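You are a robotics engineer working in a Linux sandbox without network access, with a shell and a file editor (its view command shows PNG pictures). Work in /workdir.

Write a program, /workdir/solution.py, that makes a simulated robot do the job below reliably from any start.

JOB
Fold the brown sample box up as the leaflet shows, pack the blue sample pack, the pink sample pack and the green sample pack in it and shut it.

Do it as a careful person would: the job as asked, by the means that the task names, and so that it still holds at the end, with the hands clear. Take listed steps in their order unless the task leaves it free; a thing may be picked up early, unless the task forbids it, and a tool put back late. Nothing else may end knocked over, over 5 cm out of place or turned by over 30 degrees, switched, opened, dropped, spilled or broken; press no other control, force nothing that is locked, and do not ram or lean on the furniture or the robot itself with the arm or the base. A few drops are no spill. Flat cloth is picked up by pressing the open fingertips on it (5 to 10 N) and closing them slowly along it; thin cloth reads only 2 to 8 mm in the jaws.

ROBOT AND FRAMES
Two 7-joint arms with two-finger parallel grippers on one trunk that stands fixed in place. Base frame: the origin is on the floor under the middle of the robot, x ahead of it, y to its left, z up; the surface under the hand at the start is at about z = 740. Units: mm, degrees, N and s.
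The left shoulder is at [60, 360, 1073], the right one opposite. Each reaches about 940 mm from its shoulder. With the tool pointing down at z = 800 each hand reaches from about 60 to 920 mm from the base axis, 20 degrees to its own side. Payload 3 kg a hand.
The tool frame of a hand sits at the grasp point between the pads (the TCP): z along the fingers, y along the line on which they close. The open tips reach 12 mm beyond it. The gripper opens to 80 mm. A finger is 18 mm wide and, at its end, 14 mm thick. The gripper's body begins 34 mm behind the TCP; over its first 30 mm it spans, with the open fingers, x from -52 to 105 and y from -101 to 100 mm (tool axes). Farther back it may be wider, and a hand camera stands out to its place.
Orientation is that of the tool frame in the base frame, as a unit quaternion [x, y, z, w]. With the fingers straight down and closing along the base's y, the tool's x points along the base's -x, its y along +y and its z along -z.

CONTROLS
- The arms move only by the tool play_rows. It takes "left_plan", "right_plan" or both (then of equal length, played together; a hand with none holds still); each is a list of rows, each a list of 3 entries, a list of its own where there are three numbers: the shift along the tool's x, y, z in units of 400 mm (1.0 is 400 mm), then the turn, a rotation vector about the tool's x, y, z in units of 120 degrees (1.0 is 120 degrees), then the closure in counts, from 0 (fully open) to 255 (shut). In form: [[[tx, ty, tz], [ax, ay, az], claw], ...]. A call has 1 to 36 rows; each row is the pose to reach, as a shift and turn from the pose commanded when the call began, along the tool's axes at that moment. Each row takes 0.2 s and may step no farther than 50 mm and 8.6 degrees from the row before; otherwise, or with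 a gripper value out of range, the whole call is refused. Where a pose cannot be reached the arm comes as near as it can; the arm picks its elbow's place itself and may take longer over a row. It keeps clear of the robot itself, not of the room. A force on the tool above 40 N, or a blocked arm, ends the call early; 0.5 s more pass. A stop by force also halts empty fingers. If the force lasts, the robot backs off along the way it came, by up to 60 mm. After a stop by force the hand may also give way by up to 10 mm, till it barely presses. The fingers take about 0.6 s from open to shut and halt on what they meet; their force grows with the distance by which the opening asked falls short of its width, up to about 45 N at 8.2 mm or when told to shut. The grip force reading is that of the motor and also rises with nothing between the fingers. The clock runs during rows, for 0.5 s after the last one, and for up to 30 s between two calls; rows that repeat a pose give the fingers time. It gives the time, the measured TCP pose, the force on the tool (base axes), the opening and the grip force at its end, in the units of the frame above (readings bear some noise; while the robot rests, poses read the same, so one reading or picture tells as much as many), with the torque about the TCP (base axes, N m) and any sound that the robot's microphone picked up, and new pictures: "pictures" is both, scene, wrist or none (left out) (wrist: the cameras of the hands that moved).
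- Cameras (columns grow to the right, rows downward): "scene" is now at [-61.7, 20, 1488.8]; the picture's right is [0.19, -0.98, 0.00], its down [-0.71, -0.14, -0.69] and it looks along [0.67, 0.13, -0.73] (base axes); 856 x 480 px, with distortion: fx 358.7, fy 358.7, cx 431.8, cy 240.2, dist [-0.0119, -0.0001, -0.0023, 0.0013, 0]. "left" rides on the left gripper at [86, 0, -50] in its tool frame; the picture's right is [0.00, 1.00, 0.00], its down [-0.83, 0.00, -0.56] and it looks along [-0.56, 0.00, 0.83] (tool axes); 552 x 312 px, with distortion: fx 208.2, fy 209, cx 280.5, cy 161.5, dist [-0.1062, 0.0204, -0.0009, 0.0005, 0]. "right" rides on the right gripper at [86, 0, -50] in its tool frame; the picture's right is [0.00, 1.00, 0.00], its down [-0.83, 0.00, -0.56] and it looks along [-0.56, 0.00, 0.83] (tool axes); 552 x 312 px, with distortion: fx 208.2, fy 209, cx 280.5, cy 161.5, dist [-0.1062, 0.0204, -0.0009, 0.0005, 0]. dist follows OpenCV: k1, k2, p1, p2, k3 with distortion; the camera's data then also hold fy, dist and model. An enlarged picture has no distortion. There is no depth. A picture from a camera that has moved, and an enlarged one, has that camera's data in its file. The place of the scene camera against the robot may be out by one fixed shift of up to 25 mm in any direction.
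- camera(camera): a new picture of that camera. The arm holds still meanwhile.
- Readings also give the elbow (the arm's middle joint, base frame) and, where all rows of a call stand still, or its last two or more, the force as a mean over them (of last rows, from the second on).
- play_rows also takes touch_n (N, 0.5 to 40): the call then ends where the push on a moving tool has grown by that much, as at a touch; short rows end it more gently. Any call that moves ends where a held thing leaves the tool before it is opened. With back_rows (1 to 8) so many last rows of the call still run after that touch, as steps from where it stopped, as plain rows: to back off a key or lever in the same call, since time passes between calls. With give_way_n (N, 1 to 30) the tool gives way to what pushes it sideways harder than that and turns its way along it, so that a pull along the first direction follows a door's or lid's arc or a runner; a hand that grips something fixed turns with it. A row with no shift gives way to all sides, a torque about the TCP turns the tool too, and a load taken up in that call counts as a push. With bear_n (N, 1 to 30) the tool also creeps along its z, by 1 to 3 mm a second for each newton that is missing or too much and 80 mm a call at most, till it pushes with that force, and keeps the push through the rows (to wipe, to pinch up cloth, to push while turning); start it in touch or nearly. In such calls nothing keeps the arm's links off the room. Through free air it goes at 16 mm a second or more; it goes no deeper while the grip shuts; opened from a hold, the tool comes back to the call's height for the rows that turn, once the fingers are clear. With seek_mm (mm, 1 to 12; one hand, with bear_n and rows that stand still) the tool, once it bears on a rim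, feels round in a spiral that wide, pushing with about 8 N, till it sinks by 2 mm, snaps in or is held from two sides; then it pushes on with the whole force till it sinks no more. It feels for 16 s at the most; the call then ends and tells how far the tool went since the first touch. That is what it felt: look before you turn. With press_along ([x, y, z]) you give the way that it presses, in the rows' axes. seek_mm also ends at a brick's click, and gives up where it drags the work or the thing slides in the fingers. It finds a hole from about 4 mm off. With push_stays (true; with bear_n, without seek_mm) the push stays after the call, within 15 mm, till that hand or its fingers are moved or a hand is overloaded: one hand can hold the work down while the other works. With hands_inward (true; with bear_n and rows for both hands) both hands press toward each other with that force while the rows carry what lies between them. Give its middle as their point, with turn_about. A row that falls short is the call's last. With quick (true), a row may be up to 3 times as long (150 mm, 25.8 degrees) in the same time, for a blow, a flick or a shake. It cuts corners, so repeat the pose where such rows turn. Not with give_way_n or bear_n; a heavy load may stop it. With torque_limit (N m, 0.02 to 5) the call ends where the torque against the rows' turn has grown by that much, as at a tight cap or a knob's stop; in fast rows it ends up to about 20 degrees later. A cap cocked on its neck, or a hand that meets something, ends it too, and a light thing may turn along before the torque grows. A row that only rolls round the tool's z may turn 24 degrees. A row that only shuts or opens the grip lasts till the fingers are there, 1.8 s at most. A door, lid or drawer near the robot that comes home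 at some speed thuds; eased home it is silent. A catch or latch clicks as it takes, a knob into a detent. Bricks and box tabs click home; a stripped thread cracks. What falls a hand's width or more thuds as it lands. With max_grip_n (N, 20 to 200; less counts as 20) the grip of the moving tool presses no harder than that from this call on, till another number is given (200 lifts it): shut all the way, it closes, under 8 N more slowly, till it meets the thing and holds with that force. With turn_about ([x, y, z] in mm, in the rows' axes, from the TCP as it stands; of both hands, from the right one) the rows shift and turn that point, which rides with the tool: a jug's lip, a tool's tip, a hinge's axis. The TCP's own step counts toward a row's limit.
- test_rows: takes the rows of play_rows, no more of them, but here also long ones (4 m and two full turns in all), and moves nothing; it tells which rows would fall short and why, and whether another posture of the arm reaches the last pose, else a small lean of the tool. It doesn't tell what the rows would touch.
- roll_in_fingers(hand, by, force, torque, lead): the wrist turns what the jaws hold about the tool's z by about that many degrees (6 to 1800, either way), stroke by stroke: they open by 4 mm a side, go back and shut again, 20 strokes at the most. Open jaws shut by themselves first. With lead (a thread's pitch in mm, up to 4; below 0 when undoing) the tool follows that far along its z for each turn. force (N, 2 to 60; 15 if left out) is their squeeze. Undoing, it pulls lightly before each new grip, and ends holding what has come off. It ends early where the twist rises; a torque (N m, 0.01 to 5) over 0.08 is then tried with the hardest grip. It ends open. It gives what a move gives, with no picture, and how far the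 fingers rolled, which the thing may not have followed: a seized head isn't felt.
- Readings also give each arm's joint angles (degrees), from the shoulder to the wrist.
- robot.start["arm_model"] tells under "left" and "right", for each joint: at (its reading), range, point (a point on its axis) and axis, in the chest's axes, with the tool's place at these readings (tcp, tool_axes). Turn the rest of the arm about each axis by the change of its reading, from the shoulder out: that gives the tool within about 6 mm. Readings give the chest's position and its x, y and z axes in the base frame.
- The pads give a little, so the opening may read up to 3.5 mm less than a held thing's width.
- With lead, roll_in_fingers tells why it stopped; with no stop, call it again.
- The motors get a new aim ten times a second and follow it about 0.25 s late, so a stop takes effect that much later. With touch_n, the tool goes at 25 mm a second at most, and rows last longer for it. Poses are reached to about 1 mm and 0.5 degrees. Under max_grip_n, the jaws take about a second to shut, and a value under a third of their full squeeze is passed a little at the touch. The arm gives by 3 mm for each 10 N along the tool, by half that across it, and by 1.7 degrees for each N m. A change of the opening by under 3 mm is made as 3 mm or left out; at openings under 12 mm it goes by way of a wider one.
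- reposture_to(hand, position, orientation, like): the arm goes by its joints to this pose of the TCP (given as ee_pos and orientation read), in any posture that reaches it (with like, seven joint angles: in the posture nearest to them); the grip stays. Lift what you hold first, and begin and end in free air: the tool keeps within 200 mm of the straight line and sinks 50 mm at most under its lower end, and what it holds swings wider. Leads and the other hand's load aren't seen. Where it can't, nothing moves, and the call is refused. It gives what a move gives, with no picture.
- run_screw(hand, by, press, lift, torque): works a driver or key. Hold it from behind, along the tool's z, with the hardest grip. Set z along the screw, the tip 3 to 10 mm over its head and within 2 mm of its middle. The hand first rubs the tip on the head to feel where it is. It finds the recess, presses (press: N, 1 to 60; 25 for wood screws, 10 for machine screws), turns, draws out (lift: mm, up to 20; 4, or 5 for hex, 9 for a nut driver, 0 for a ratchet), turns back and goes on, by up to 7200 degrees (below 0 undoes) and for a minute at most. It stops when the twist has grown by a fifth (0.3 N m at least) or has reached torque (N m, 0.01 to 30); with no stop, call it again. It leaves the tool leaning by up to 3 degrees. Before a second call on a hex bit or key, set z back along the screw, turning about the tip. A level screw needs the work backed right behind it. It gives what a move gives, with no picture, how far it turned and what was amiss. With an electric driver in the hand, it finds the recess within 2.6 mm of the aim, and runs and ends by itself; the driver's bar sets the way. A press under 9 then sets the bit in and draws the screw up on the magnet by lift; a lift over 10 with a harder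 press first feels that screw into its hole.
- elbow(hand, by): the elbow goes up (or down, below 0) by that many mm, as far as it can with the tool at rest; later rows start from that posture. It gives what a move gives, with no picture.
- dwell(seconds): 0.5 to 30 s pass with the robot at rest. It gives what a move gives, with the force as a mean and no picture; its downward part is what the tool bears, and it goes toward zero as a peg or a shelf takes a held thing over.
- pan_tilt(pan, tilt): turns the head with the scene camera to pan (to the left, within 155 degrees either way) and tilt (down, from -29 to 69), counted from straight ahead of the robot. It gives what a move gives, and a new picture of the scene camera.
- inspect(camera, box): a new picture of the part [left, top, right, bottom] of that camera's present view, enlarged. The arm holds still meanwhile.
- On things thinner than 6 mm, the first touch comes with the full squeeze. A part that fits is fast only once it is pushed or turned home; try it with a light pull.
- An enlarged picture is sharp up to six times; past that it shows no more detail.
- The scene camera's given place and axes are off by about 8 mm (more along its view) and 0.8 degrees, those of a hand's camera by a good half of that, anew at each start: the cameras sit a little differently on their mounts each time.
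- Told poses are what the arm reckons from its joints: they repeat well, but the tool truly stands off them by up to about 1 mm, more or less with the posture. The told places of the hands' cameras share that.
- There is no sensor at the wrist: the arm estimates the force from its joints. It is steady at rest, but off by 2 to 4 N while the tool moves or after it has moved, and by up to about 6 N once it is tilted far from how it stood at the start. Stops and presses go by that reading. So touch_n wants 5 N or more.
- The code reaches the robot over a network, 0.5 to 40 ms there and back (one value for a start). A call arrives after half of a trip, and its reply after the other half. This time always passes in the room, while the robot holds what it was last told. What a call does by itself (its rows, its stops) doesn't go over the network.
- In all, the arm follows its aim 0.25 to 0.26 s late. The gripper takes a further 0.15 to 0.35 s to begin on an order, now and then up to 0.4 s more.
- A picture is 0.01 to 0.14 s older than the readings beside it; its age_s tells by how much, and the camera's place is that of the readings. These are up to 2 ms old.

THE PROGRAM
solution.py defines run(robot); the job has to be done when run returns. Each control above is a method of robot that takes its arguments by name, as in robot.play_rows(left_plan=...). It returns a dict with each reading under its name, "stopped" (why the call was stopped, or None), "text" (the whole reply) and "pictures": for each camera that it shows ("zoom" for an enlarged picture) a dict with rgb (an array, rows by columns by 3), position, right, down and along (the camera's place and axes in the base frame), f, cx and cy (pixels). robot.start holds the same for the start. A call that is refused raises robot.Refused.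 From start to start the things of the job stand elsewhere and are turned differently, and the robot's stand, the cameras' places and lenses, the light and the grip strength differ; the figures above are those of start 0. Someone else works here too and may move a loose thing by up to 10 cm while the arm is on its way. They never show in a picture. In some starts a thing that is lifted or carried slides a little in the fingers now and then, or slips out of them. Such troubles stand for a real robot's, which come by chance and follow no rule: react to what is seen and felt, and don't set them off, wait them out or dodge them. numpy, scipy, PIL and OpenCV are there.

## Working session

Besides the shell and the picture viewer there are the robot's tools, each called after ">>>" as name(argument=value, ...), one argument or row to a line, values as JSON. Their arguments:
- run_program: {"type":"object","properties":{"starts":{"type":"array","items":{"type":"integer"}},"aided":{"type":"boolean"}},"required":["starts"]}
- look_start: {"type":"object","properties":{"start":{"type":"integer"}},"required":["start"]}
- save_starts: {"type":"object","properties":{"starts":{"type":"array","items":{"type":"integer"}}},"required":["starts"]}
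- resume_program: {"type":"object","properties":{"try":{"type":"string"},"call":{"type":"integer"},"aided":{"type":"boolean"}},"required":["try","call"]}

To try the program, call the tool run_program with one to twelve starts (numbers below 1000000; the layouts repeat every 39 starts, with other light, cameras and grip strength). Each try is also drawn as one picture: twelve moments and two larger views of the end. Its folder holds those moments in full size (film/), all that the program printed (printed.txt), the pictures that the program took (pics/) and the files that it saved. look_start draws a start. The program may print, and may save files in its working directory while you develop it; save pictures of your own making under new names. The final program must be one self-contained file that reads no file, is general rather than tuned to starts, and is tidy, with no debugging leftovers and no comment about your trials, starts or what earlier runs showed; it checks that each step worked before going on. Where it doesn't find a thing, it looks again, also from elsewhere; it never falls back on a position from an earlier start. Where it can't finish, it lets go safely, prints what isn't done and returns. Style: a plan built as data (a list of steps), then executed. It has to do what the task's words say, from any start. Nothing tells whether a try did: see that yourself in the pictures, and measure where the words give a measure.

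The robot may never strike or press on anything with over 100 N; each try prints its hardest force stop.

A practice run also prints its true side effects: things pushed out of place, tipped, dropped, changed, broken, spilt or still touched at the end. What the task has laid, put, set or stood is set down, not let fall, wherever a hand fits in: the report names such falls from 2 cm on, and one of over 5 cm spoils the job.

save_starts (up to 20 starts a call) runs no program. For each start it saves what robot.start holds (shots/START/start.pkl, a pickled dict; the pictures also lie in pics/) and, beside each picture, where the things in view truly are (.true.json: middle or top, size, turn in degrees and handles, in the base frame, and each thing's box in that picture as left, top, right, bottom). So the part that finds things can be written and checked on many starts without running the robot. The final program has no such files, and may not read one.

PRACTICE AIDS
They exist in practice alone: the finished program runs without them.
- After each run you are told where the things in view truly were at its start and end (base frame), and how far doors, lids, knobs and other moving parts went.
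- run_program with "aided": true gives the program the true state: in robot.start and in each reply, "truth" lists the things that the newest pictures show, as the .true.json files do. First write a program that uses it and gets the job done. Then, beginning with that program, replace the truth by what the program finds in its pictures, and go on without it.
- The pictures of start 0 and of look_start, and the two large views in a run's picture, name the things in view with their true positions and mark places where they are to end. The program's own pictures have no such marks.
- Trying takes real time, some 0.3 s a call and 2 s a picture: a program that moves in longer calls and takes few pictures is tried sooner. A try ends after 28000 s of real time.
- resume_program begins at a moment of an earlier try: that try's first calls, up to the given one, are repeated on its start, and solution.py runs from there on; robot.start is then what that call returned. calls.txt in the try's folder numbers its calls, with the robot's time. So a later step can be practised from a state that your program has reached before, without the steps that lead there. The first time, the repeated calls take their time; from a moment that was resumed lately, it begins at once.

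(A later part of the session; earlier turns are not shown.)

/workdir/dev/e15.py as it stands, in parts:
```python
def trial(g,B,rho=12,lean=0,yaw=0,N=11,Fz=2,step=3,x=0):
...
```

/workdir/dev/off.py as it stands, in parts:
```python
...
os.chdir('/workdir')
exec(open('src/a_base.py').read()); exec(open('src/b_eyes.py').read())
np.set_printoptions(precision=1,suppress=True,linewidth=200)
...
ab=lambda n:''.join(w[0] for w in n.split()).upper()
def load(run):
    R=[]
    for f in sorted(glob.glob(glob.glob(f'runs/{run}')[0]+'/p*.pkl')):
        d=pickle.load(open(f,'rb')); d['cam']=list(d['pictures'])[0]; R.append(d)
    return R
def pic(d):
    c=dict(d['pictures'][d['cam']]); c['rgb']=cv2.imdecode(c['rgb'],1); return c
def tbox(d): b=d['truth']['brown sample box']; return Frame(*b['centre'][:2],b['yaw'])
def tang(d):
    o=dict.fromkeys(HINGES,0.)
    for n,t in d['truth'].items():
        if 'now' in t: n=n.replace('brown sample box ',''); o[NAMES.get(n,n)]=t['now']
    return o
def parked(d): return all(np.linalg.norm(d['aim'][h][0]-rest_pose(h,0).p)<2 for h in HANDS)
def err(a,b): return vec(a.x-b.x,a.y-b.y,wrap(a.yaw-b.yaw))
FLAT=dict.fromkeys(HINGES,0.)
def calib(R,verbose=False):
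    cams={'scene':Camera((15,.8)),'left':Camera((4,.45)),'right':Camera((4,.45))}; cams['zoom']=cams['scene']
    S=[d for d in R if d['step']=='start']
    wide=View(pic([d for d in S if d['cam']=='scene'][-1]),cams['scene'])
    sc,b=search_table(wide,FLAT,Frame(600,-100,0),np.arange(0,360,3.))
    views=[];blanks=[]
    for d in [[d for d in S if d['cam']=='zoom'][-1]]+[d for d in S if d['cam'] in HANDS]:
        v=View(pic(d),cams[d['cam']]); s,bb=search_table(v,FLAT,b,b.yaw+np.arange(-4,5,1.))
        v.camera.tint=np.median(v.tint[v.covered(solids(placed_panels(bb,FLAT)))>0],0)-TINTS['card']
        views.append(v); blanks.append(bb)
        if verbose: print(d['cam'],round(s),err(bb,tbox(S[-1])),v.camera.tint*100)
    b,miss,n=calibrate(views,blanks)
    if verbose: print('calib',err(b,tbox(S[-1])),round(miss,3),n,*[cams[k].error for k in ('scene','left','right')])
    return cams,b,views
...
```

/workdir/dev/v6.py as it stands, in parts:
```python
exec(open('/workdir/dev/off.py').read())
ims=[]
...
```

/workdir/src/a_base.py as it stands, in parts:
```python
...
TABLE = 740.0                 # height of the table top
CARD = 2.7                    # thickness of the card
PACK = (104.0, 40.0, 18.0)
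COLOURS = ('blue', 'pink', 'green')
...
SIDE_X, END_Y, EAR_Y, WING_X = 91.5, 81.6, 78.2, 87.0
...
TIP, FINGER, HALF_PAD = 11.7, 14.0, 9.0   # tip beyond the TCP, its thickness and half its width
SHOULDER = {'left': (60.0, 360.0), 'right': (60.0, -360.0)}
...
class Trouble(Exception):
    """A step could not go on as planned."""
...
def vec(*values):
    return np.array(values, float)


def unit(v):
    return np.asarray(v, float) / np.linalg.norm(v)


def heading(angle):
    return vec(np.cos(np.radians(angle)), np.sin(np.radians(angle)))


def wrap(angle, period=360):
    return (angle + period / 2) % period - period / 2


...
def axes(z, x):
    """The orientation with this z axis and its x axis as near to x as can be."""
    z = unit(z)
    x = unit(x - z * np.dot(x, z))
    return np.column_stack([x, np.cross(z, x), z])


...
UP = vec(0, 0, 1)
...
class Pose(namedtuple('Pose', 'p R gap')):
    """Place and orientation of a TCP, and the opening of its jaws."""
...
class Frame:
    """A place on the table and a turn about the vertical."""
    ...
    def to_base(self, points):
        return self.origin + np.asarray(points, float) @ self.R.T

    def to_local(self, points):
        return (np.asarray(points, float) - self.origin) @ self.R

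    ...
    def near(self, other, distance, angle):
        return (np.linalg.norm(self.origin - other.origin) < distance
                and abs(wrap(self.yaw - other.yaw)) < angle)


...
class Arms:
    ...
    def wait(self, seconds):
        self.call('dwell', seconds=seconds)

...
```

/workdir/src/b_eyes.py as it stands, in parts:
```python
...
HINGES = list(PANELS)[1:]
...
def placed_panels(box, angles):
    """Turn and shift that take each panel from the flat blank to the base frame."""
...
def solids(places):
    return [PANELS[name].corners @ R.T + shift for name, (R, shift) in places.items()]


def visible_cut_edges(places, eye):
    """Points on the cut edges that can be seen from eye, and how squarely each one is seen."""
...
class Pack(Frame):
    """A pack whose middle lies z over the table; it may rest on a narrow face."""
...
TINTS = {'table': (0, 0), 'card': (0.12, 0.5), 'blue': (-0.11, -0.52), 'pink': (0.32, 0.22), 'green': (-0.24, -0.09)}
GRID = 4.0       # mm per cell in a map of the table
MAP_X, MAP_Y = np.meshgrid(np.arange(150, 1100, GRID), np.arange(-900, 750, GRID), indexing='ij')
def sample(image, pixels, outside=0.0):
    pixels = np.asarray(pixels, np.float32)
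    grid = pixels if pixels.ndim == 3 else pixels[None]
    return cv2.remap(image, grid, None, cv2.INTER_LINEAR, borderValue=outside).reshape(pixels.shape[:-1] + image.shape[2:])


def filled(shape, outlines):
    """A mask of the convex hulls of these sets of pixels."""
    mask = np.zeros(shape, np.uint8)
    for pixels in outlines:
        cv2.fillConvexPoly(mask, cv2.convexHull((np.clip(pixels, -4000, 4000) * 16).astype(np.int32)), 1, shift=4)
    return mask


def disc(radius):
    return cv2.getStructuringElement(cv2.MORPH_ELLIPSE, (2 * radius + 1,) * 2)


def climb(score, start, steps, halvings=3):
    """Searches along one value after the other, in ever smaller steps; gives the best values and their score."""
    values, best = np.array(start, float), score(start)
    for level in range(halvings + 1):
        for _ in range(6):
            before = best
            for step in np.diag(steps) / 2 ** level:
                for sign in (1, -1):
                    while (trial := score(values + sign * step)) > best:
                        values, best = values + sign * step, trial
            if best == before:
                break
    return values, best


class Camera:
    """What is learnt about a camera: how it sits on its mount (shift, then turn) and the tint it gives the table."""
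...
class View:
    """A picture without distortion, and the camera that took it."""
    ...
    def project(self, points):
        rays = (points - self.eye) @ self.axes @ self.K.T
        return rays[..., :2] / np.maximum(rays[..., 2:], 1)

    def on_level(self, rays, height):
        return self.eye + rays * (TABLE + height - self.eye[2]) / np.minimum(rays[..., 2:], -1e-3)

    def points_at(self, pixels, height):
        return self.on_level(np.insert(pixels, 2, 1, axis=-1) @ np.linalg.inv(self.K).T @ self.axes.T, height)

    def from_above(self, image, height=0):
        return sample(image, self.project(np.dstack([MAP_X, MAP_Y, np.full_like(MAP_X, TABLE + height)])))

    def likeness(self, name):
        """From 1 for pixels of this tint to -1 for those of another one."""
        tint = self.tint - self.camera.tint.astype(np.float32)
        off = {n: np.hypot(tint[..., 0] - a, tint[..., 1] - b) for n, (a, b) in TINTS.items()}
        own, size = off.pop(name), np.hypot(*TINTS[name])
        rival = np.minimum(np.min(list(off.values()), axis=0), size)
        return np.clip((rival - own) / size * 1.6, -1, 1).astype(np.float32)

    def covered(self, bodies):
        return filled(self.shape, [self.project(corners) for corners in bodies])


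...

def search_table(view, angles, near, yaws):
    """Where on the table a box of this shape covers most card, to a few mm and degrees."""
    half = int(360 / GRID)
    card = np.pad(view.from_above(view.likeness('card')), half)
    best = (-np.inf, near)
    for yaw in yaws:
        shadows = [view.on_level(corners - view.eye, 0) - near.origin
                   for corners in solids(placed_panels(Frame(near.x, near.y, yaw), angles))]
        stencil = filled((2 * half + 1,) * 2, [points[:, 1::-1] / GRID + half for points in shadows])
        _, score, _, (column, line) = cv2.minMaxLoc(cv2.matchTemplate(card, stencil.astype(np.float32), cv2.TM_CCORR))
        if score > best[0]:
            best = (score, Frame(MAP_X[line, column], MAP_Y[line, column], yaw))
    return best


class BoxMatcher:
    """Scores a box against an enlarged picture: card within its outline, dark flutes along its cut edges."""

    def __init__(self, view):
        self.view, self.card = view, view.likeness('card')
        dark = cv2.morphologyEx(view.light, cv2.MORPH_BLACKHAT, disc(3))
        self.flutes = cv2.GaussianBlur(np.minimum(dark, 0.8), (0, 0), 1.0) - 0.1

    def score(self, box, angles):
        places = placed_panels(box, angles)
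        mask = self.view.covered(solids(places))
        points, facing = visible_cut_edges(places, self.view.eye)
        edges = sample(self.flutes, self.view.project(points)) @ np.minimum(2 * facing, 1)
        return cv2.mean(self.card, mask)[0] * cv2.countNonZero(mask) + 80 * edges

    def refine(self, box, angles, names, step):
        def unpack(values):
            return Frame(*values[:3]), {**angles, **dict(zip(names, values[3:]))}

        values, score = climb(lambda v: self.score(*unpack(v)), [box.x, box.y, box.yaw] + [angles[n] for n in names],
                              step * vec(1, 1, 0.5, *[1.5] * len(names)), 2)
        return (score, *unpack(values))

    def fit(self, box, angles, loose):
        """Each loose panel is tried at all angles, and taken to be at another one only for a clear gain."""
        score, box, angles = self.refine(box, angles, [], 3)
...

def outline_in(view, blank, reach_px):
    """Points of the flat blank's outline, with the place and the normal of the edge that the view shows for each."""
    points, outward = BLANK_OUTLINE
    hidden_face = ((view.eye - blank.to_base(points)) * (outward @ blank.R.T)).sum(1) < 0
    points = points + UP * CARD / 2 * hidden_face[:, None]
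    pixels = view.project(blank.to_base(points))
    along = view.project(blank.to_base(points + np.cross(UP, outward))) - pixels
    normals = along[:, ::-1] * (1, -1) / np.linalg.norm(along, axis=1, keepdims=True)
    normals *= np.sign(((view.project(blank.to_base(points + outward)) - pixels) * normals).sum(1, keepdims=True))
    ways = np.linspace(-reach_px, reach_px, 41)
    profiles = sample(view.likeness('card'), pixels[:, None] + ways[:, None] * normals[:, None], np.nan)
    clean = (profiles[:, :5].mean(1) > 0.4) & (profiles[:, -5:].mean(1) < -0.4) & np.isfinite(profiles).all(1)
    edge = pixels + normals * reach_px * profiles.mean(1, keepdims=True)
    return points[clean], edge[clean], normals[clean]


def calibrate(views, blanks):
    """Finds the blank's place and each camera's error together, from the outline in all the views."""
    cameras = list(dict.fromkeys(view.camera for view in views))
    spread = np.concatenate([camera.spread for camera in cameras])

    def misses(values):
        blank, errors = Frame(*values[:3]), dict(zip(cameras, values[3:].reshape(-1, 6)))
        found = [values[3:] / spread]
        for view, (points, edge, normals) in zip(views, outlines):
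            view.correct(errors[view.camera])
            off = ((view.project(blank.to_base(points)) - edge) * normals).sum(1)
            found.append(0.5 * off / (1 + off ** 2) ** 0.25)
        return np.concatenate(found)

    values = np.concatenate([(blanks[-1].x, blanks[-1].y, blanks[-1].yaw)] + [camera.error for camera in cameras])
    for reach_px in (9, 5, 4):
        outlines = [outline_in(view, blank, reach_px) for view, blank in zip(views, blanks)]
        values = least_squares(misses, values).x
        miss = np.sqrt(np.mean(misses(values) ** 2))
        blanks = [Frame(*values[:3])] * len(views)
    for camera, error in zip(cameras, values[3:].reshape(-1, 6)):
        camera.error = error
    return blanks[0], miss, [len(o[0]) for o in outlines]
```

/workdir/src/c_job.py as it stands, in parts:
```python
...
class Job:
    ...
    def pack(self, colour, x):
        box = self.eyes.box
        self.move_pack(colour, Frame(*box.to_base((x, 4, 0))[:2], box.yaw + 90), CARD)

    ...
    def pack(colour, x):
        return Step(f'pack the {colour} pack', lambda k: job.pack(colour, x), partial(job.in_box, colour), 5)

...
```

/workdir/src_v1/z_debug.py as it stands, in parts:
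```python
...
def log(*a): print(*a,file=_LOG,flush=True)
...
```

View /workdir/m.png

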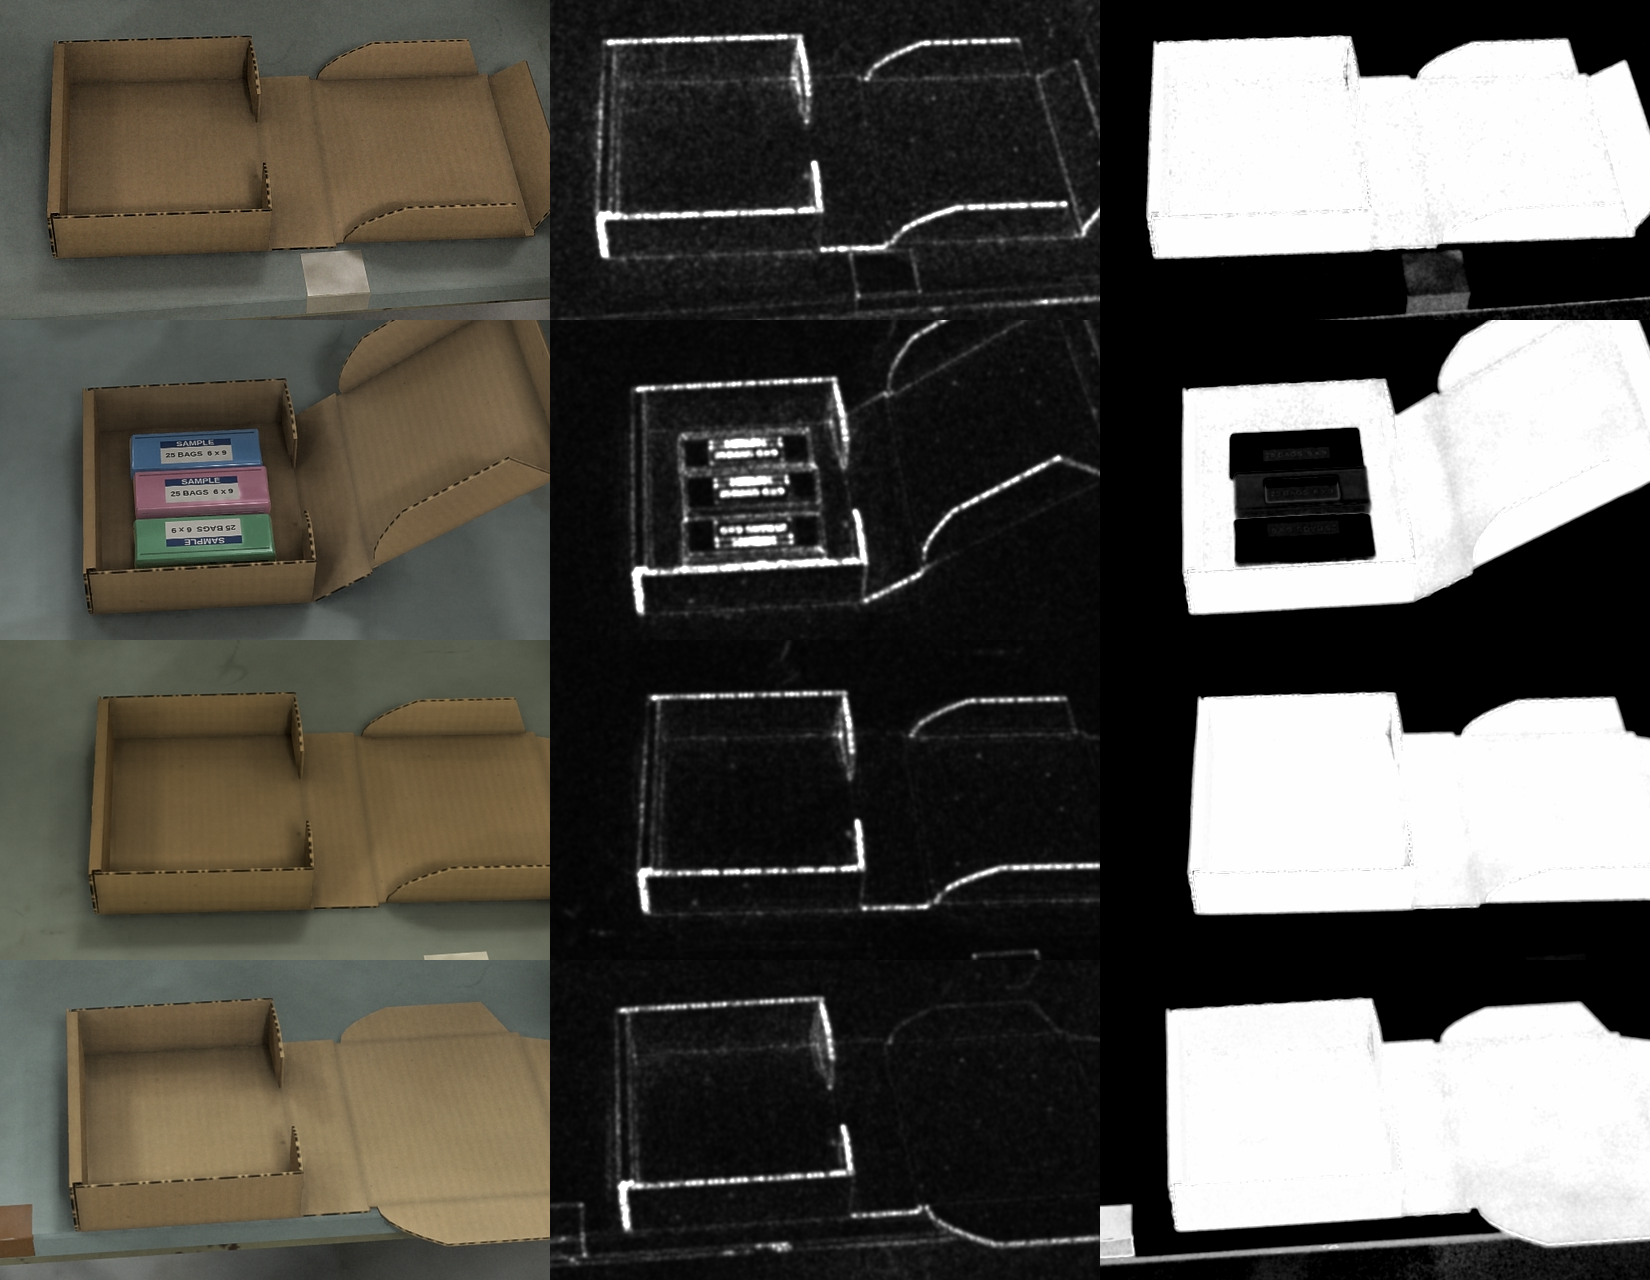

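```bash
cd /workdir; python3 - <<'E'
p='src/b_eyes.py'; s=open(p).read()
a=s.index("def search_table("); b=s.index("def outline_in(")
s=s[:a]+'''def search_table(view, angles, near, yaws):
    """Where on the table a box of this shape covers most card, to a few mm and degrees, and what share."""
    half = int(360 / GRID)
    card = np.pad(view.from_above(view.likeness('card')), half)
    found = []
    for yaw in yaws:
        shadows = [view.on_level(corners - view.eye, 0) - near.origin
                   for corners in solids(placed_panels(Frame(near.x, near.y, yaw), angles))]
        stencil = filled((2 * half + 1,) * 2, [points[:, 1::-1] / GRID + half for points in shadows])
        _, score, _, (column, line) = cv2.minMaxLoc(cv2.matchTemplate(card, stencil.astype(np.float32), cv2.TM_CCORR))
        found.append((score - abs(wrap(yaw - near.yaw)), Frame(MAP_X[line, column], MAP_Y[line, column], yaw),
                      score / stencil.sum()))
    return max(found, key=lambda entry: entry[0])[1:]


Fit = namedtuple('Fit', 'score box angles')


class BoxMatcher:
    """Scores a box against an enlarged picture: card within its outline, dotted flutes along its cut edges."""

    def __init__(self, view):
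        self.view, self.card = view, view.likeness('card')
        xx, yy, xy = (cv2.Sobel(view.light, cv2.CV_32F, *order) for order in ((2, 0), (0, 2), (1, 1)))
        dots = cv2.GaussianBlur(np.sqrt(np.abs(xx * yy - xy * xy)), (0, 0), 1.3)
        self.flutes = np.minimum(dots, 0.4) * cv2.dilate((self.card > 0).astype(np.uint8), disc(3)) - 0.08

    def score(self, box, angles):
        places = placed_panels(box, angles)
        mask = self.view.covered(solids(places))
        points, facing = visible_cut_edges(places, self.view.eye)
        edges = sample(self.flutes, self.view.project(points)) @ np.minimum(2 * facing, 1)
        return cv2.mean(self.card, mask)[0] * cv2.countNonZero(mask) + 80 * edges

    def refine(self, box, angles, names, step):
        def unpack(values):
            return Frame(*values[:3]), {**angles, **dict(zip(names, values[3:]))}

        values, score = climb(lambda v: self.score(*unpack(v)), [box.x, box.y, box.yaw] + [angles[n] for n in names],
                              step * vec(1, 1, 0.5, *[1.5] * len(names)), 2)
        return Fit(score, *unpack(values))

    def fit(self, box, angles, loose):
        """Each loose panel is tried at all angles, and taken to be at another one only for a clear gain."""
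        score, box, angles = self.refine(box, angles, [], 3)
        for name in loose:
            trials = [{**angles, name: angle} for angle in np.arange(0, 112, 2.5)]
            gains = [self.score(box, trial) - 4 * min(abs(trial[name] - angles[name]), 20) for trial in trials]
            if max(gains) > score:
                angles = trials[np.argmax(gains)]
                score = self.score(box, angles)
        return self.refine(box, angles, loose, 1.5)


'''+s[b:]
s=s.replace('''    return blanks[0], miss, [len(o[0]) for o in outlines]
''','''    return blanks[0] if miss < 0.4 and min(len(points) for points, _, _ in outlines) > 100 else None


def table_edges(view):
    """x of the table's front edge and y of its left one: the table is greener than the floor."""
    redness = view.from_above(view.tint[..., 0] - np.float32(view.camera.tint[0]) - 0.03)
    table = cv2.GaussianBlur(redness, (0, 0), 1.0) < -0.002
    xs, ys = MAP_X[:, 0], MAP_Y[0]
    share = table[:, (ys > -600) & (ys < 280)].mean(1)
    steps = (share[6:] - share[:-6])[xs[3:-3] < 650]
    front = xs[3 + np.argmax(np.convolve(steps, np.ones(5), 'same'))] + 14     # its front face is in view too
    share = table[(xs > front + 10) & (xs < front + 300)].mean(0)
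    steps = (share[:-6] - share[6:]) * (ys[3:-3] > 150)
    return front, ys[3 + np.argmax(np.convolve(steps, np.ones(5), 'same'))]


# -------------------------------------------------------------------------- finding the packs

def pack_patches(view, allowed):
    """For each colour, the hull of its largest patch of pixels at an allowed place."""
    patches, taken = {}, np.zeros(view.shape, np.uint8)
    for colour in ('pink', 'green', 'blue'):       # blue comes last: all labels have a blue band
        pixels = ((view.likeness(colour) > 0) & (taken == 0)).astype(np.uint8)
        pixels = cv2.morphologyEx(pixels, cv2.MORPH_OPEN, np.ones((2, 2), np.uint8))
        groups = cv2.dilate(pixels, disc(6))
        count, labels, stats, _ = cv2.connectedComponentsWithStats(groups)
        largest = 1000
        for label in np.flatnonzero(stats[1:, cv2.CC_STAT_AREA] > 250) + 1:
            hull = cv2.convexHull(np.argwhere((labels == label) & (pixels > 0))[:, ::-1].astype(np.float32))[:, 0]
            points = view.points_at(hull, PACK[2])
            area = cv2.contourArea(points[:, :2].astype(np.float32))
            if largest < area < 30000 and allowed(points.mean(0)):
                largest, patches[colour] = area, hull
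        if colour in patches:
            taken |= cv2.dilate(filled(view.shape, [patches[colour]]), disc(1))
    return patches


def rough_pack(view, patch):
    (x, y), (a, b), angle = cv2.minAreaRect(view.points_at(patch, PACK[2] * 0.7)[:, :2].astype(np.float32))
    return Pack(x, y, angle if a > b else angle + 90)


def fit_pack(view, patch, guess, steps, hidden=0):
    """Lays the pack's outline on the patch; steps are along it, across it, in yaw and in height."""
    def unpack(values):
        return Pack(*guess.to_base((*values[:2], 0))[:2], guess.yaw + values[2], guess.z + values[3], guess.on_edge)

    def score(values):
        mask = view.covered([unpack(values).corners()])
        return cv2.mean(worth, mask)[0] * cv2.countNonZero(mask)

    inside = filled(view.shape, [patch])
    worth = cv2.GaussianBlur(np.where(inside, 1, hidden - 1.0).astype(np.float32), (0, 0), 1.0)
    values, best = climb(score, np.zeros(4), steps)
    return unpack(values), best / inside.sum()


# -------------------------------------------------------------------------------------- eyes

class Eyes:
    """Keeps track of the table, the box and the packs."""

    def __init__(self, arms):
        self.arms = arms
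        self.cameras = {'scene': Camera((15, 0.8)), 'left': Camera((4, 0.45)), 'right': Camera((4, 0.45))}
        self.edge = self.left = self.box = None     # the table's front edge and left edge, the box frame
        self.angles, self.packs = dict.fromkeys(HINGES, 0.0), {}
        self.window = self.card_seen = None         # the last close look at the box

    def view(self, camera):
        return View(self.arms.call('camera', camera=camera)['pictures'][camera], self.cameras[camera])

    def enlarged(self):
        return View(self.arms.call('inspect', camera='scene', box=self.window)['pictures']['zoom'], self.cameras['scene'])

    def close_look(self, wide, bodies):
        pixels = wide.project(np.concatenate(bodies))
        size = np.array([250, 140])
        corner = np.clip((pixels.min(0) + pixels.max(0) - size) / 2, 0, wide.shape[::-1] - size).astype(int)
        self.window = [*corner.tolist(), *(corner + size).tolist()]
        view = self.enlarged()
        self.card_seen = cv2.dilate((view.likeness('card') > -0.3).astype(np.uint8), disc(2))
        return view

    def box_in_place(self):
        """A box that has been moved shows card where there was none."""
        fresh = ((self.enlarged().likeness('card') > 0.4) & (self.card_seen == 0)).astype(np.uint8)
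        return cv2.morphologyEx(fresh, cv2.MORPH_OPEN, disc(1)).sum() < 200

    def view_from_above(self, hand, target, bearing):
        """The hand's camera looks at target from this bearing, as far as the arm reaches."""
        way = target[:2] + 110 * heading(bearing) - SHOULDER[hand]
        place = SHOULDER[hand] + unit(way) * min(np.linalg.norm(way), 740)
        self.arms.travel({hand: Pose(vec(*place, TABLE + 240), axes(-UP, vec(*(place - target[:2]), 0)), 80)}, 240)
        self.arms.wait(0.5)
        return self.view(hand)

    def find_blank(self):
        for pan in (-4, -4, -35, 25):
            wide = View(self.arms.call('pan_tilt', pan=pan, tilt=48)['pictures']['scene'], self.cameras['scene'])
            blank, share = search_table(wide, self.angles, Frame(600, -100, 180), range(0, 360, 3))
            if share > 0.5:
                return wide, blank
        raise Trouble('the flat box is nowhere to be seen')

    def survey(self):
        """Finds the flat blank, and learns the cameras' errors by looking at it from several sides."""
        for _ in range(3):
            wide, rough = self.find_blank()
            views = [self.close_look(wide, solids(placed_panels(rough, self.angles)))]
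            for hand, bearings in (('right', (290, 225, 160)), ('left', (110, 190))):
                views += [self.view_from_above(hand, rough.to_base((0, 70, 0)), bearing) for bearing in bearings]
                self.arms.park(hand)
            if self.box_in_place():
                blanks = [search_table(view, self.angles, rough, rough.yaw + np.arange(-4, 5))[0] for view in views]
                for view, blank in zip(views, blanks):
                    card = view.covered(solids(placed_panels(blank, self.angles))) > 0
                    view.camera.tint = np.median(view.tint[card], axis=0) - TINTS['card']
                self.box = calibrate(views, blanks)
                if self.box:
                    self.edge, self.left = table_edges(self.view('scene'))
                    return self.look()
        raise Trouble('the views of the flat box do not agree')

    def look(self, shapes=()):
        """Measures the box and the packs anew; shapes are the angles that some panels may have got to."""
        wide = self.view('scene')
        loose = [name for name in HINGES if any(name in shape for shape in shapes)]
        guesses = [{**self.angles, **shape} for shape in ({}, *shapes)]
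        found = [search_table(wide, angles, self.box, self.box.yaw + np.arange(-180, 180, 4)) for angles in guesses]
        (box, share), angles = max(zip(found, guesses), key=lambda entry: entry[0][1])
        if share < 0.3:
            raise Trouble('the box is nowhere to be seen')
        close = self.close_look(wide, solids(placed_panels(box, angles)))
        matcher = BoxMatcher(close)
        _, self.box, self.angles = max((matcher.fit(box, angles, loose) for (box, _), angles in zip(found, guesses)),
                                       key=lambda fit: fit.score)
        if self.angles['back wall'] < 70:
            self.find_packs(wide, close)

    def on_table(self, point):
        return self.edge - 30 < point[0] < self.edge + 650 and -800 < point[1] < self.left + 40

    def in_tray(self, point):
        x, y, _ = self.box.to_local(point)
        return abs(x) < SIDE_X and abs(y) < END_Y

    def packs_in(self, view):
        """The packs that lie wholly within the view; whatever stands nearer may hide a part of one."""
        def distance(points):
            return np.linalg.norm((points.mean(0) - view.eye)[:2])

        patches, packs = pack_patches(view, self.on_table), {}
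        walls = [body for body in solids(placed_panels(self.box, self.angles)) if body[:, 2].max() > TABLE + 15]
        rough = {colour: rough_pack(view, patch) for colour, patch in patches.items()}
        for colour, patch in patches.items():
            if patch.min() > 3 and (patch.max(0) < np.subtract(view.shape[::-1], 4)).all():
                guess = rough[colour]
                guess.z += CARD * self.in_tray(guess.origin)
                nearer = [body for body in walls + [pack.corners() for pack in rough.values()]
                          if distance(body) < distance(guess.corners()) - 10]
                packs[colour] = fit_pack(view, patch, guess, (4, 4, 4, 0), view.covered(nearer))[0]
        return packs

    def find_packs(self, *views):
        """Later views count for more.  For a pack that none of them shows, the left hand looks round."""
        packs = {}
        for view in views or [self.view('scene')]:
            packs.update(self.packs_in(view))
        for x, y, bearing in ((170, 300, 150), (170, 50, 150), (330, 100, 130), (170, -250, 120)):
            if len(packs) < len(COLOURS):
                packs = {**self.packs_in(self.view_from_above('left', vec(self.edge + x, y), bearing)), **packs}
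        self.arms.park()
        if len(packs) < len(COLOURS):
            raise Trouble(' and '.join(f'the {c} pack' for c in COLOURS if c not in packs) + ' cannot be found')
        self.packs = packs

    def pack_below(self, hand, colour):
        """From close by, the pack's size also tells its height, and whether it rests on a narrow face."""
        view, last = self.view(hand), self.packs[colour]
        patch = pack_patches(view, lambda point: np.linalg.norm(point - last.origin) < 200).get(colour)
        if patch is None:
            raise Trouble(f'the {colour} pack is no longer there')
        rough = rough_pack(view, patch)
        fits = [fit_pack(view, patch, Pack(rough.x, rough.y, rough.yaw, z, on_edge), (4, 4, 4, 4))
                for z, on_edge in ((PACK[2] / 2, False), (PACK[2] * 1.5, False), (PACK[1] / 2, True))]
        self.packs[colour] = max(fits, key=lambda fit: fit[1])[0]
        return self.packs[colour]

    def pack_in_hand(self, hand, colour):
        """Where the held pack is; it may have slid along the pads."""
        view, pose = self.view(hand), self.arms.measured(hand)
        held = Pack(*pose.p[:2], np.degrees(np.arctan2(pose.R[1, 0], pose.R[0, 0])),
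                    pose.p[2] - TABLE - TIP - GRIP_HEIGHT + PACK[2] / 2)
        nearest = view.told_place
        patch = pack_patches(view, lambda point: True, held.z).get(colour)
        return held if patch is None else fit_pack(view, patch, held, (6, 0, 0, 0))[0]
''')
s=s.replace("        nearest = view.told_place\n","")
s=s.replace("def pack_patches(view, allowed):","def pack_patches(view, allowed, height=PACK[2]):").replace("points = view.points_at(hull, PACK[2])","points = view.points_at(hull, height)")
s=s.replace("""            for step in np.diag(steps) / 2 ** level:""","""            for step in np.diag(steps)[np.flatnonzero(steps)] / 2 ** level:""")
open(p,'w').write(s)
p='dev/off.py'; s=open(p).read()
s=s.replace("sc,b=search_table(wide,FLAT,Frame(600,-100,0)","b,sc=search_table(wide,FLAT,Frame(600,-100,180)").replace("s,bb=search_table","bb,s=search_table").replace("b,miss,n=calibrate","b=calibrate").replace("round(miss,3),n,","").replace("round(s),","round(s,2),")
s+='''
GRIP_HEIGHT=7.5
LATCHED={'front wall':90,'wall top':87,'inner wall':93,'near side':89,'far side':89,'near front ear':90,'far front ear':90}
def shapes_for(step):
    for k,v in {'near side':[{'near side':78}],'far side':[{'far side':78}],'front ears':[{'near front ear':80,'far front ear':80}],'fold the back ears':[{'near back ear':80,'far back ear':80}],
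      'lift the front':[{'front wall':21}],'inner wall':[LATCHED,{'front wall':51,'wall top':42,'inner wall':63}],'press the back':[{'near back ear':88,'far back ear':88}],'near wing':[{'near wing':88}],'far wing':[{'far wing':88}],
      'flap':[{'flap':54}],'back wall':[{'back wall':38}],'shut':[{'back wall':88,'lid':93,'flap':85}]}.items():
        if k in step: return v
    return []
class FakeArms:
    def __init__(s): s.q={}
    def call(s,control,camera=None,**kw):
        k='zoom' if control=='inspect' else camera; return {'pictures':{k:pic(s.q[k])}}
    def park(s,*a): pass
    def travel(s,*a): raise Trouble('would look round')
    def measured(s,h): r=s.q[h]['read']; return Pose(vec(*r[h+'_ee_pos']),Rotation.from_quat(r[h+'_orientation']).as_matrix(),0)
def tpack(d,c): t=d['truth'][c+' sample pack']; return Pack(*t['centre'][:2],t['yaw'],t['centre'][2]-TABLE)
def perr(a,b): return f"({a.x-b.x:.0f},{a.y-b.y:.0f},{wrap(a.yaw-b.yaw,180):.0f},z{a.z-b.z:.0f}{'E' if a.on_edge else ''})"
'''
open(p,'w').write(s)
E
cat > dev/v4.py <<'E'
exec(open('/workdir/dev/off.py').read())
for run in sys.argv[1:]:
  R=load(run); cams,b,views=calib(R); A=FakeArms(); E=Eyes(A); E.cameras=cams; E.box=b
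  E.edge,E.left=table_edges(View(pic(R[1]),cams['scene'])); print(run,'edges',E.edge,E.left,open(glob.glob(f'runs/{run}')[0]+'/log.txt').read()[:18])
  lastzoom=None; fr=[]
  for i,d in enumerate(R):
    t0=time.time()
    if d['cam']=='left' and d['step']!='start':
        A.q['left']=d; T=R[i+1]; c=min(COLOURS,key=lambda c:np.linalg.norm(tpack(T,c).origin[:2]-d['aim']['left'][0][:2])); E.packs[c]=tpack(T,c)
        held=d['aim']['left'][2]==0
        print('     ','held' if held else 'below',c,perr((E.pack_in_hand if held else E.pack_below)('left',c),tpack(T,c)),end='')
    if d['cam']!='zoom' or (d['step']=='start' and R[i+1]['step']=='start'): continue
    if not parked(d):
        v=View(pic(d),cams['scene']); H=lastzoom.K@np.linalg.inv(v.K); l=cv2.warpPerspective(v.likeness('card'),H,v.shape[::-1],borderValue=-1)
        fr.append(int(cv2.morphologyEx(((l>.4)&(E.card_seen==0)).astype('u1'),cv2.MORPH_OPEN,disc(1)).sum())); continue
    A.q={'scene':R[i-1],'zoom':d}; T=tang(d); lastzoom=View(pic(d),cams['scene'])
    try: E.look(shapes_for(d['step']))
    except Trouble as e: print('TROUBLE',e)
    ang=E.angles
    print('\n',d['n'],d['step'][-14:].ljust(14),err(E.box,tbox(d)),' '.join(f"{ab(n)}{T[n]:.0f}:{ang[n]-T[n]:+.0f}" for n in HINGES if abs(ang[n]-T[n])>2.5),*([c[0]+perr(E.packs[c],tpack(d,c)) for c in COLOURS] if any(w in d['step'] for w in('pack','start','room')) else []),f"{time.time()-t0:.0f}s",end='')
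  print('\nfresh',fr)
E
export OMP_NUM_THREADS=1; (python3 dev/v4.py 069_start0 069_start20 > /tmp/a.txt 2>&1 & python3 dev/v4.py 069_start8 > /tmp/b.txt 2>&1; wait); cat /tmp/a.txt /tmp/b.txt
```

```text
069_start0 edges 440.0 500.0 edge 464 left 532 

 22 start          [ 2.  -2.4 -0.4]  b(-0,-3,1,z0) p(0,-3,1,z0) g(-2,-2,-2,z0) 1s      below pink (2,-0,0,z4)      held pink (-1,-2,-0,z0)
 41 the work place [ 2.  -2.  -0.2]  b(1,-3,-1,z0) p(0,-2,0,z0) g(-1,-4,-3,z0) 1s
 57 e near side up [ 2.1 -1.4 -0.2]  1s
 68 e blank square [ 1.5 -1.9 -0.2]  1s
 84 he far side up [ 2.1 -1.6  0.3]  1s
 108  front ears in [ 1.8 -1.5 -0.5]  1s
 131 e back ears in [ 1.9 -2.4 -0.4]  1s
 144 the front wall [ 2.1 -2.  -0.4]  1s
 168 nner wall over [ 1.8 -2.2  0. ] NFE90:-5 FFE90:-6 WT88:+9 4s
 183 e back ears in [ 1.1 -1.6  0. ] NFE90:-5 FFE90:-6 WT88:+9 2s
 201 e near wing up [ 1.2 -2.2  0.3] NFE90:-5 FFE90:-6 WT88:+9 1s
 217 he far wing up [ 1.1 -1.2 -0.2] NFE90:-5 FFE90:-6 WT88:+9 1s
 233 ld the flap up [ 1.5 -2.  -0.2] NFE90:-5 FFE90:-6 WT87:+10 1s
 251  the back wall [ 1.1 -1.8 -0. ] NFE90:-5 FFE90:-6 WT85:+12 2s      below blue (2,1,-1,z3)      held blue (-0,-2,0,z2)
 269  the blue pack [ 1.1 -1.8 -0. ] NFE90:-5 FFE90:-6 WT85:+12 b(1,-2,-0,z-0) p(-0,-2,-1,z0) g(-0,-4,-2,z0) 1s      below pink (-3,17,-0,z3)      below pink (1,1,-0,z4)      below pink (2,0,-0,z4)      held pink (1,-2,0,z-0)
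 293  the pink pack [ 0.8 -1.8 -0. ] NFE90:-5 FFE90:-6 WT85:+12 b(2,-2,-1,z-0) p(1,-2,0,z-0) g(-2,-3,-0,z0) 1s
 302 the green pack [ 1.  -2.1 -0.2] NFE90:-5 FFE90:-6 WT85:+12 b(-1,-1,-0,z-0) p(1,-2,-0,z-0) g(-1,-2,-1,z0) 1s      below green (2,0,-1,z4)      held green (0,-3,0,z-0)
 329 the green pack [ 1.5 -3.5 -0.2] NFE90:-5 FFE90:-6 WT85:+12 b(-1,-2,-0,z-0) p(1,-3,-0,z-0) g(0,-1,-0,z-0) 1s
 339  for the wings [ 1.9 -3.5 -0.2] NFE90:-5 FFE90:-6 WT85:+12 b(-1,-1,-0,z-0) p(1,-2,-1,z-0) g(-2,-1,0,z-0) 1s
 358 shut the lid   [ 1.6 -1.2 -0. ] NFE90:-5 FFE90:-6 WT85:+12 L95:-4 2s
fresh [0, 0, 0, 0, 0, 0, 0, 0, 0, 0, 0, 0, 25, 0]
069_start20 edges 540.0 344.0 edge 552 left 362 

 20 start          [ 1.  -0.9  0.6]  b(-5,-2,-1,z0) p(-5,-3,0,z0) g(-7,-5,4,z0) 1s      below blue (-1,-0,0,z2)      held blue (-0,-1,-0,z-0)      below pink (-1,1,0,z5)      held pink (-0,-1,0,z-0)
 55 the work place [ 1.  -0.9  0.6]  b(-6,-4,2,z0) p(-4,-3,3,z0) g(-7,-6,4,z0) 1s
 65 k within reach [ 1.  -0.9  0.2]  1s
 75 k within reach [-0.1 -0.4  0.5]  1s
 94 he far side up [-0.6  0.1  0.7]  1s
 115 e blank square [-0.9 -1.9  0.2]  1s
 132 e near side up [-1.1 -1.9  0.5]  1s
 156  front ears in [-0.5 -2.1 -0.1]  2s
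 181 e back ears in [-0.5 -1.9  0.9]  1s
 194 the front wall [-0.8 -1.5  0.9]  1s
 218 nner wall over [-0.8 -1.9  0.2] WT88:+8 IW91:+4 4s
 233 e back ears in [-0.4 -2.2  0.2] WT88:+9 IW91:+4 2s
 250 e near wing up [ 0.1 -1.2 -0. ] WT88:+9 IW91:+4 1s
 268 e near wing up [-0.2 -1.2  0.6] WT88:+9 IW91:+4 1s
 286 e near wing up [-0.5 -2.2  0.6] WT88:+9 IW91:+4 1s
 304 e near wing up [-0.2 -2.2  0.2] WT88:+9 IW92:+4 1s
fresh [0, 0, 0, 0, 0, 0, 0, 0, 0, 0, 0, 0, 0, 0]
069_start8 edges 392.0 352.0 edge 386 left 348 

 20 start          [0.9 0.4 0.4]  b(-3,1,1,z0) p(-2,-1,0,z0) g(-5,1,1,z0) 1s      below pink (1,1,0,z5)      held pink (-1,-2,-0,z-0)      below blue (1,1,0,z4)      held blue (0,-1,-0,z0)      below green (0,0,1,z2)      held green (-0,-1,-0,z1)
 83 the work place [0.5 0.8 0.4]  b(-6,0,-2,z0) p(-5,-1,-0,z0) g(-6,-1,1,z0) 1s
 93 k within reach [-0.1  0.5  0.8]  1s
 112 e near side up [ 0.2 -0.2  0.1]  1s
 131 e near side up [0.2 0.4 0.1]  1s
 148 e near side up [0.6 0.  0.5]  1s
 159 e blank square [-1.5 -0.1  0.1]  1s
 174 he far side up [-1.2  0.4  0.4]  1s
 198  front ears in [-0.5  0.1  0.6]  2s
 221 e back ears in [-1.2  0.4  0.2]  1s
 234 the front wall [-1.2  0.4  0.2]  1s
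 259 nner wall over [-0.5  0.1  0.4] NFE90:-6 FFE90:-4 IW91:+16 4s
 273 e back ears in [-1.2 -0.2  0.4] NFE90:-6 FFE90:-4 NBE89:+3 IW91:+16 1s
 290 e near wing up [-0.8  0.4  0.6] NFE90:-6 FFE90:-4 NBE89:+3 IW91:+16 1s
 307 he far wing up [-0.5  0.   0.3] NFE90:-6 FFE90:-4 IW92:+16 1s
 320 ld the flap up [-0.8  0.1  0.2] NFE90:-6 FFE90:-4 NBE89:+3 IW92:+16 1s
 337 ld the flap up [-0.4  0.5  0.2] NFE90:-6 FFE90:-4 NBE88:+3 IW92:+16 1s
 348 l on the table [-0.5  0.   0.4] NFE90:-6 FFE90:-4 NBE88:+3 IW92:+16 1s
 366  the back wall [-0.5  0.4  0.4] NFE90:-6 FFE90:-4 NBE89:+3 IW94:+13 2s      below blue (0,1,0,z4)
 379  the blue pack [-0.5  0.   0.4] NFE90:-6 FFE90:-4 NBE89:+3 IW94:+13 b(-3,2,1,z0) p(-6,-0,0,z0) g(-6,-1,1,z0) 1s      below blue (1,2,1,z5)      held blue (1,-2,0,z-0)
 397  the blue pack [-0.5  0.4  0.4] NFE90:-6 FFE90:-4 NBE89:+3 IW94:+13 b(-0,1,-0,z-0) p(-5,-1,0,z0) g(-7,-0,-1,z0) 1s      below pink (0,1,0,z5)      held pink (-0,-2,0,z-0)
 415  the pink pack [-0.5  0.   0.4] NFE90:-6 FFE90:-4 NBE89:+3 IW94:+13 b(0,1,-0,z-0) p(-2,1,-0,z-0) g(-7,0,-1,z0) 1s
 424 the green pack [-0.9  0.   0.4] NFE90:-6 FFE90:-4 NBE89:+3 IW94:+13 b(-3,1,1,z-0) p(-2,0,0,z-0) g(-8,-1,-2,z0) 1s      below green (0,2,0,z8)      held green (-0,-3,0,z-0)
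 442 the green pack [-0.6  0.   0.4] NFE90:-6 FFE90:-4 NBE89:+3 IW94:+13 b(-4,-0,-0,z-0) p(-2,1,0,z-0) g(-2,-0,-1,z-0) 1s
 452  for the wings [-0.6  0.   0.2] NFE90:-6 FFE90:-4 NBE89:+3 IW94:+13 b(-3,-0,-0,z-0) p(-2,-0,1,z-0) g(-4,0,-0,z-0) 1s
 472 shut the lid   [-0.5  0.   0.2] NFE90:-6 FFE90:-4 IW94:+13 L95:-4 F85:-9 2s
fresh [0, 0, 0, 0, 0, 0, 0, 0, 0, 0, 0, 0, 0, 0, 0, 0, 0, 0, 0]
```

```bash
cd /workdir; python3 - <<'E'
p='src/b_eyes.py'; s=open(p).read()
s=s.replace("pixels = cv2.morphologyEx(pixels, cv2.MORPH_OPEN, np.ones((2, 2), np.uint8))","pixels = cv2.medianBlur(pixels, 3)")
s=s.replace("loose = [name for name in HINGES if any(name in shape for shape in shapes)]","loose = [name for name in HINGES if shapes and all(name in shape for shape in shapes)]")
open(p,'w').write(s)
E
cat > dev/v7.py <<'E'
exec(open('/workdir/dev/off.py').read())
ims=[]
for run in ('069_start0','069_start8','069_start20','069_start24'):
    R=load(run); cams,b,views=calib(R); v=View(pic(R[1]),cams['scene']); e,l=table_edges(v)
    c=pic(R[1]); im=cv2.undistort(c['rgb'],v.K,c['dist']); o=np.ascontiguousarray(v.from_above(im)[...,::-1]); o=cv2.convertScaleAbs(o,alpha=1.4)
    o=cv2.resize(o,None,fx=2,fy=2); o[int((e-150)/2),::6]=(0,0,255); o[::6,int((l+900)/2)]=(0,0,255); ims.append(o[::-1,::-1])
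    if run=='069_start0':
        for d in R:
            if 268<d['n']<286: print(d['n'],d['cam'],d['truth']['pink sample pack'],d['aim']['left'][0])
cv2.imwrite('m.png',np.vstack([np.hstack(ims[:2]),np.hstack(ims[2:])]))
E
python3 dev/v7.py; sed -n 268,280p runs/069_start0/calls.txt | cut -c1-120; grep -A12 'near side up' runs/069_start8/log.txt | head -5;  sed -n 98,106p runs/069_start8/calls.txt | cut -c1-150
```

```text
269 zoom {'name': 'pink sample pack', 'centre': [509.0, 250.0, 749.0], 'size': [104.0, 40.0, 18.0], 'yaw': 90.0, 'tilt': 0, 'foot_top_z': [740.0, 758.0], 'n': 269} [470. 500. 930.]
271 left {'name': 'pink sample pack', 'centre': [518.0, 213.0, 749.0], 'size': [104.0, 40.0, 18.0], 'yaw': 90.0, 'tilt': 0, 'foot_top_z': [740.0, 758.0], 'n': 271} [509.  250.  829.2]
272 scene {'name': 'pink sample pack', 'centre': [520.0, 204.0, 749.0], 'size': [104.0, 40.0, 18.0], 'yaw': 90.0, 'tilt': 0, 'foot_top_z': [740.0, 758.0], 'n': 272} [509.  250.  829.2]
274 left {'name': 'pink sample pack', 'centre': [528.0, 173.0, 749.0], 'size': [104.0, 40.0, 18.0], 'yaw': 90.0, 'tilt': 0, 'foot_top_z': [740.0, 758.0], 'n': 274} [520.  204.  829.2]
275 scene {'name': 'pink sample pack', 'centre': [528.0, 173.0, 749.0], 'size': [104.0, 40.0, 18.0], 'yaw': 90.0, 'tilt': 0, 'foot_top_z': [740.0, 758.0], 'n': 275} [520.  204.  829.2]
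277 left {'name': 'pink sample pack', 'centre': [528.0, 173.0, 749.0], 'size': [104.0, 40.0, 18.0], 'yaw': 90.0, 'tilt': 0, 'foot_top_z': [740.0, 758.0], 'n': 277} [528.  173.  829.2]
278 scene {'name': 'pink sample pack', 'centre': [528.0, 173.0, 749.0], 'size': [104.0, 40.0, 18.0], 'yaw': 90.0, 'tilt': 0, 'foot_top_z': [740.0, 758.0], 'n': 278} [528.  173.  829.2]
283 left {'name': 'pink sample pack', 'centre': [552.0, -46.0, 810.0], 'size': [104.0, 40.0, 18.0], 'yaw': 88.0, 'tilt': 0, 'foot_top_z': [801.0, 819.0], 'n': 283} [552.9 -46.1 820.3]
284 scene {'name': 'pink sample pack', 'centre': [552.0, -46.0, 810.0], 'size': [104.0, 40.0, 18.0], 'yaw': 88.0, 'tilt': 0, 'foot_top_z': [801.0, 819.0], 'n': 284} [552.9 -46.1 820.3]
268 493.7 s camera
269 493.8 s inspect
270 496.3 s play_rows
271 496.4 s camera
272 496.4 s camera
273 497.8 s play_rows
274 497.8 s camera
275 497.9 s camera
276 499.0 s play_rows
277 499.1 s camera
278 499.1 s camera
279 500.8 s play_rows
280 502.1 s play_rows
93 t131 fold the near side up 
   ! 104 stopped in row 2 (left hand): the force on the tool passed its limit at 40 N (the readings are from after the stop); the
   TROUBLE stopped in row 2 (left hand): the force on the tool passed its limit at 40 N (the readings are from after the stop); the commanded pose is now the measured one
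112 t159 fold the near side up #2 <- box(629,-243,188) 
131 t197 fold the near side up #3 <- box(632,-244,188) NS4
98 139.6 s play_rows
99 140.3 s play_rows
100 141.0 s play_rows
101 141.7 s play_rows
102 143.0 s play_rows
103 144.4 s play_rows
104 145.2 s play_rows
105 146.6 s play_rows
106 148.8 s play_rows
```

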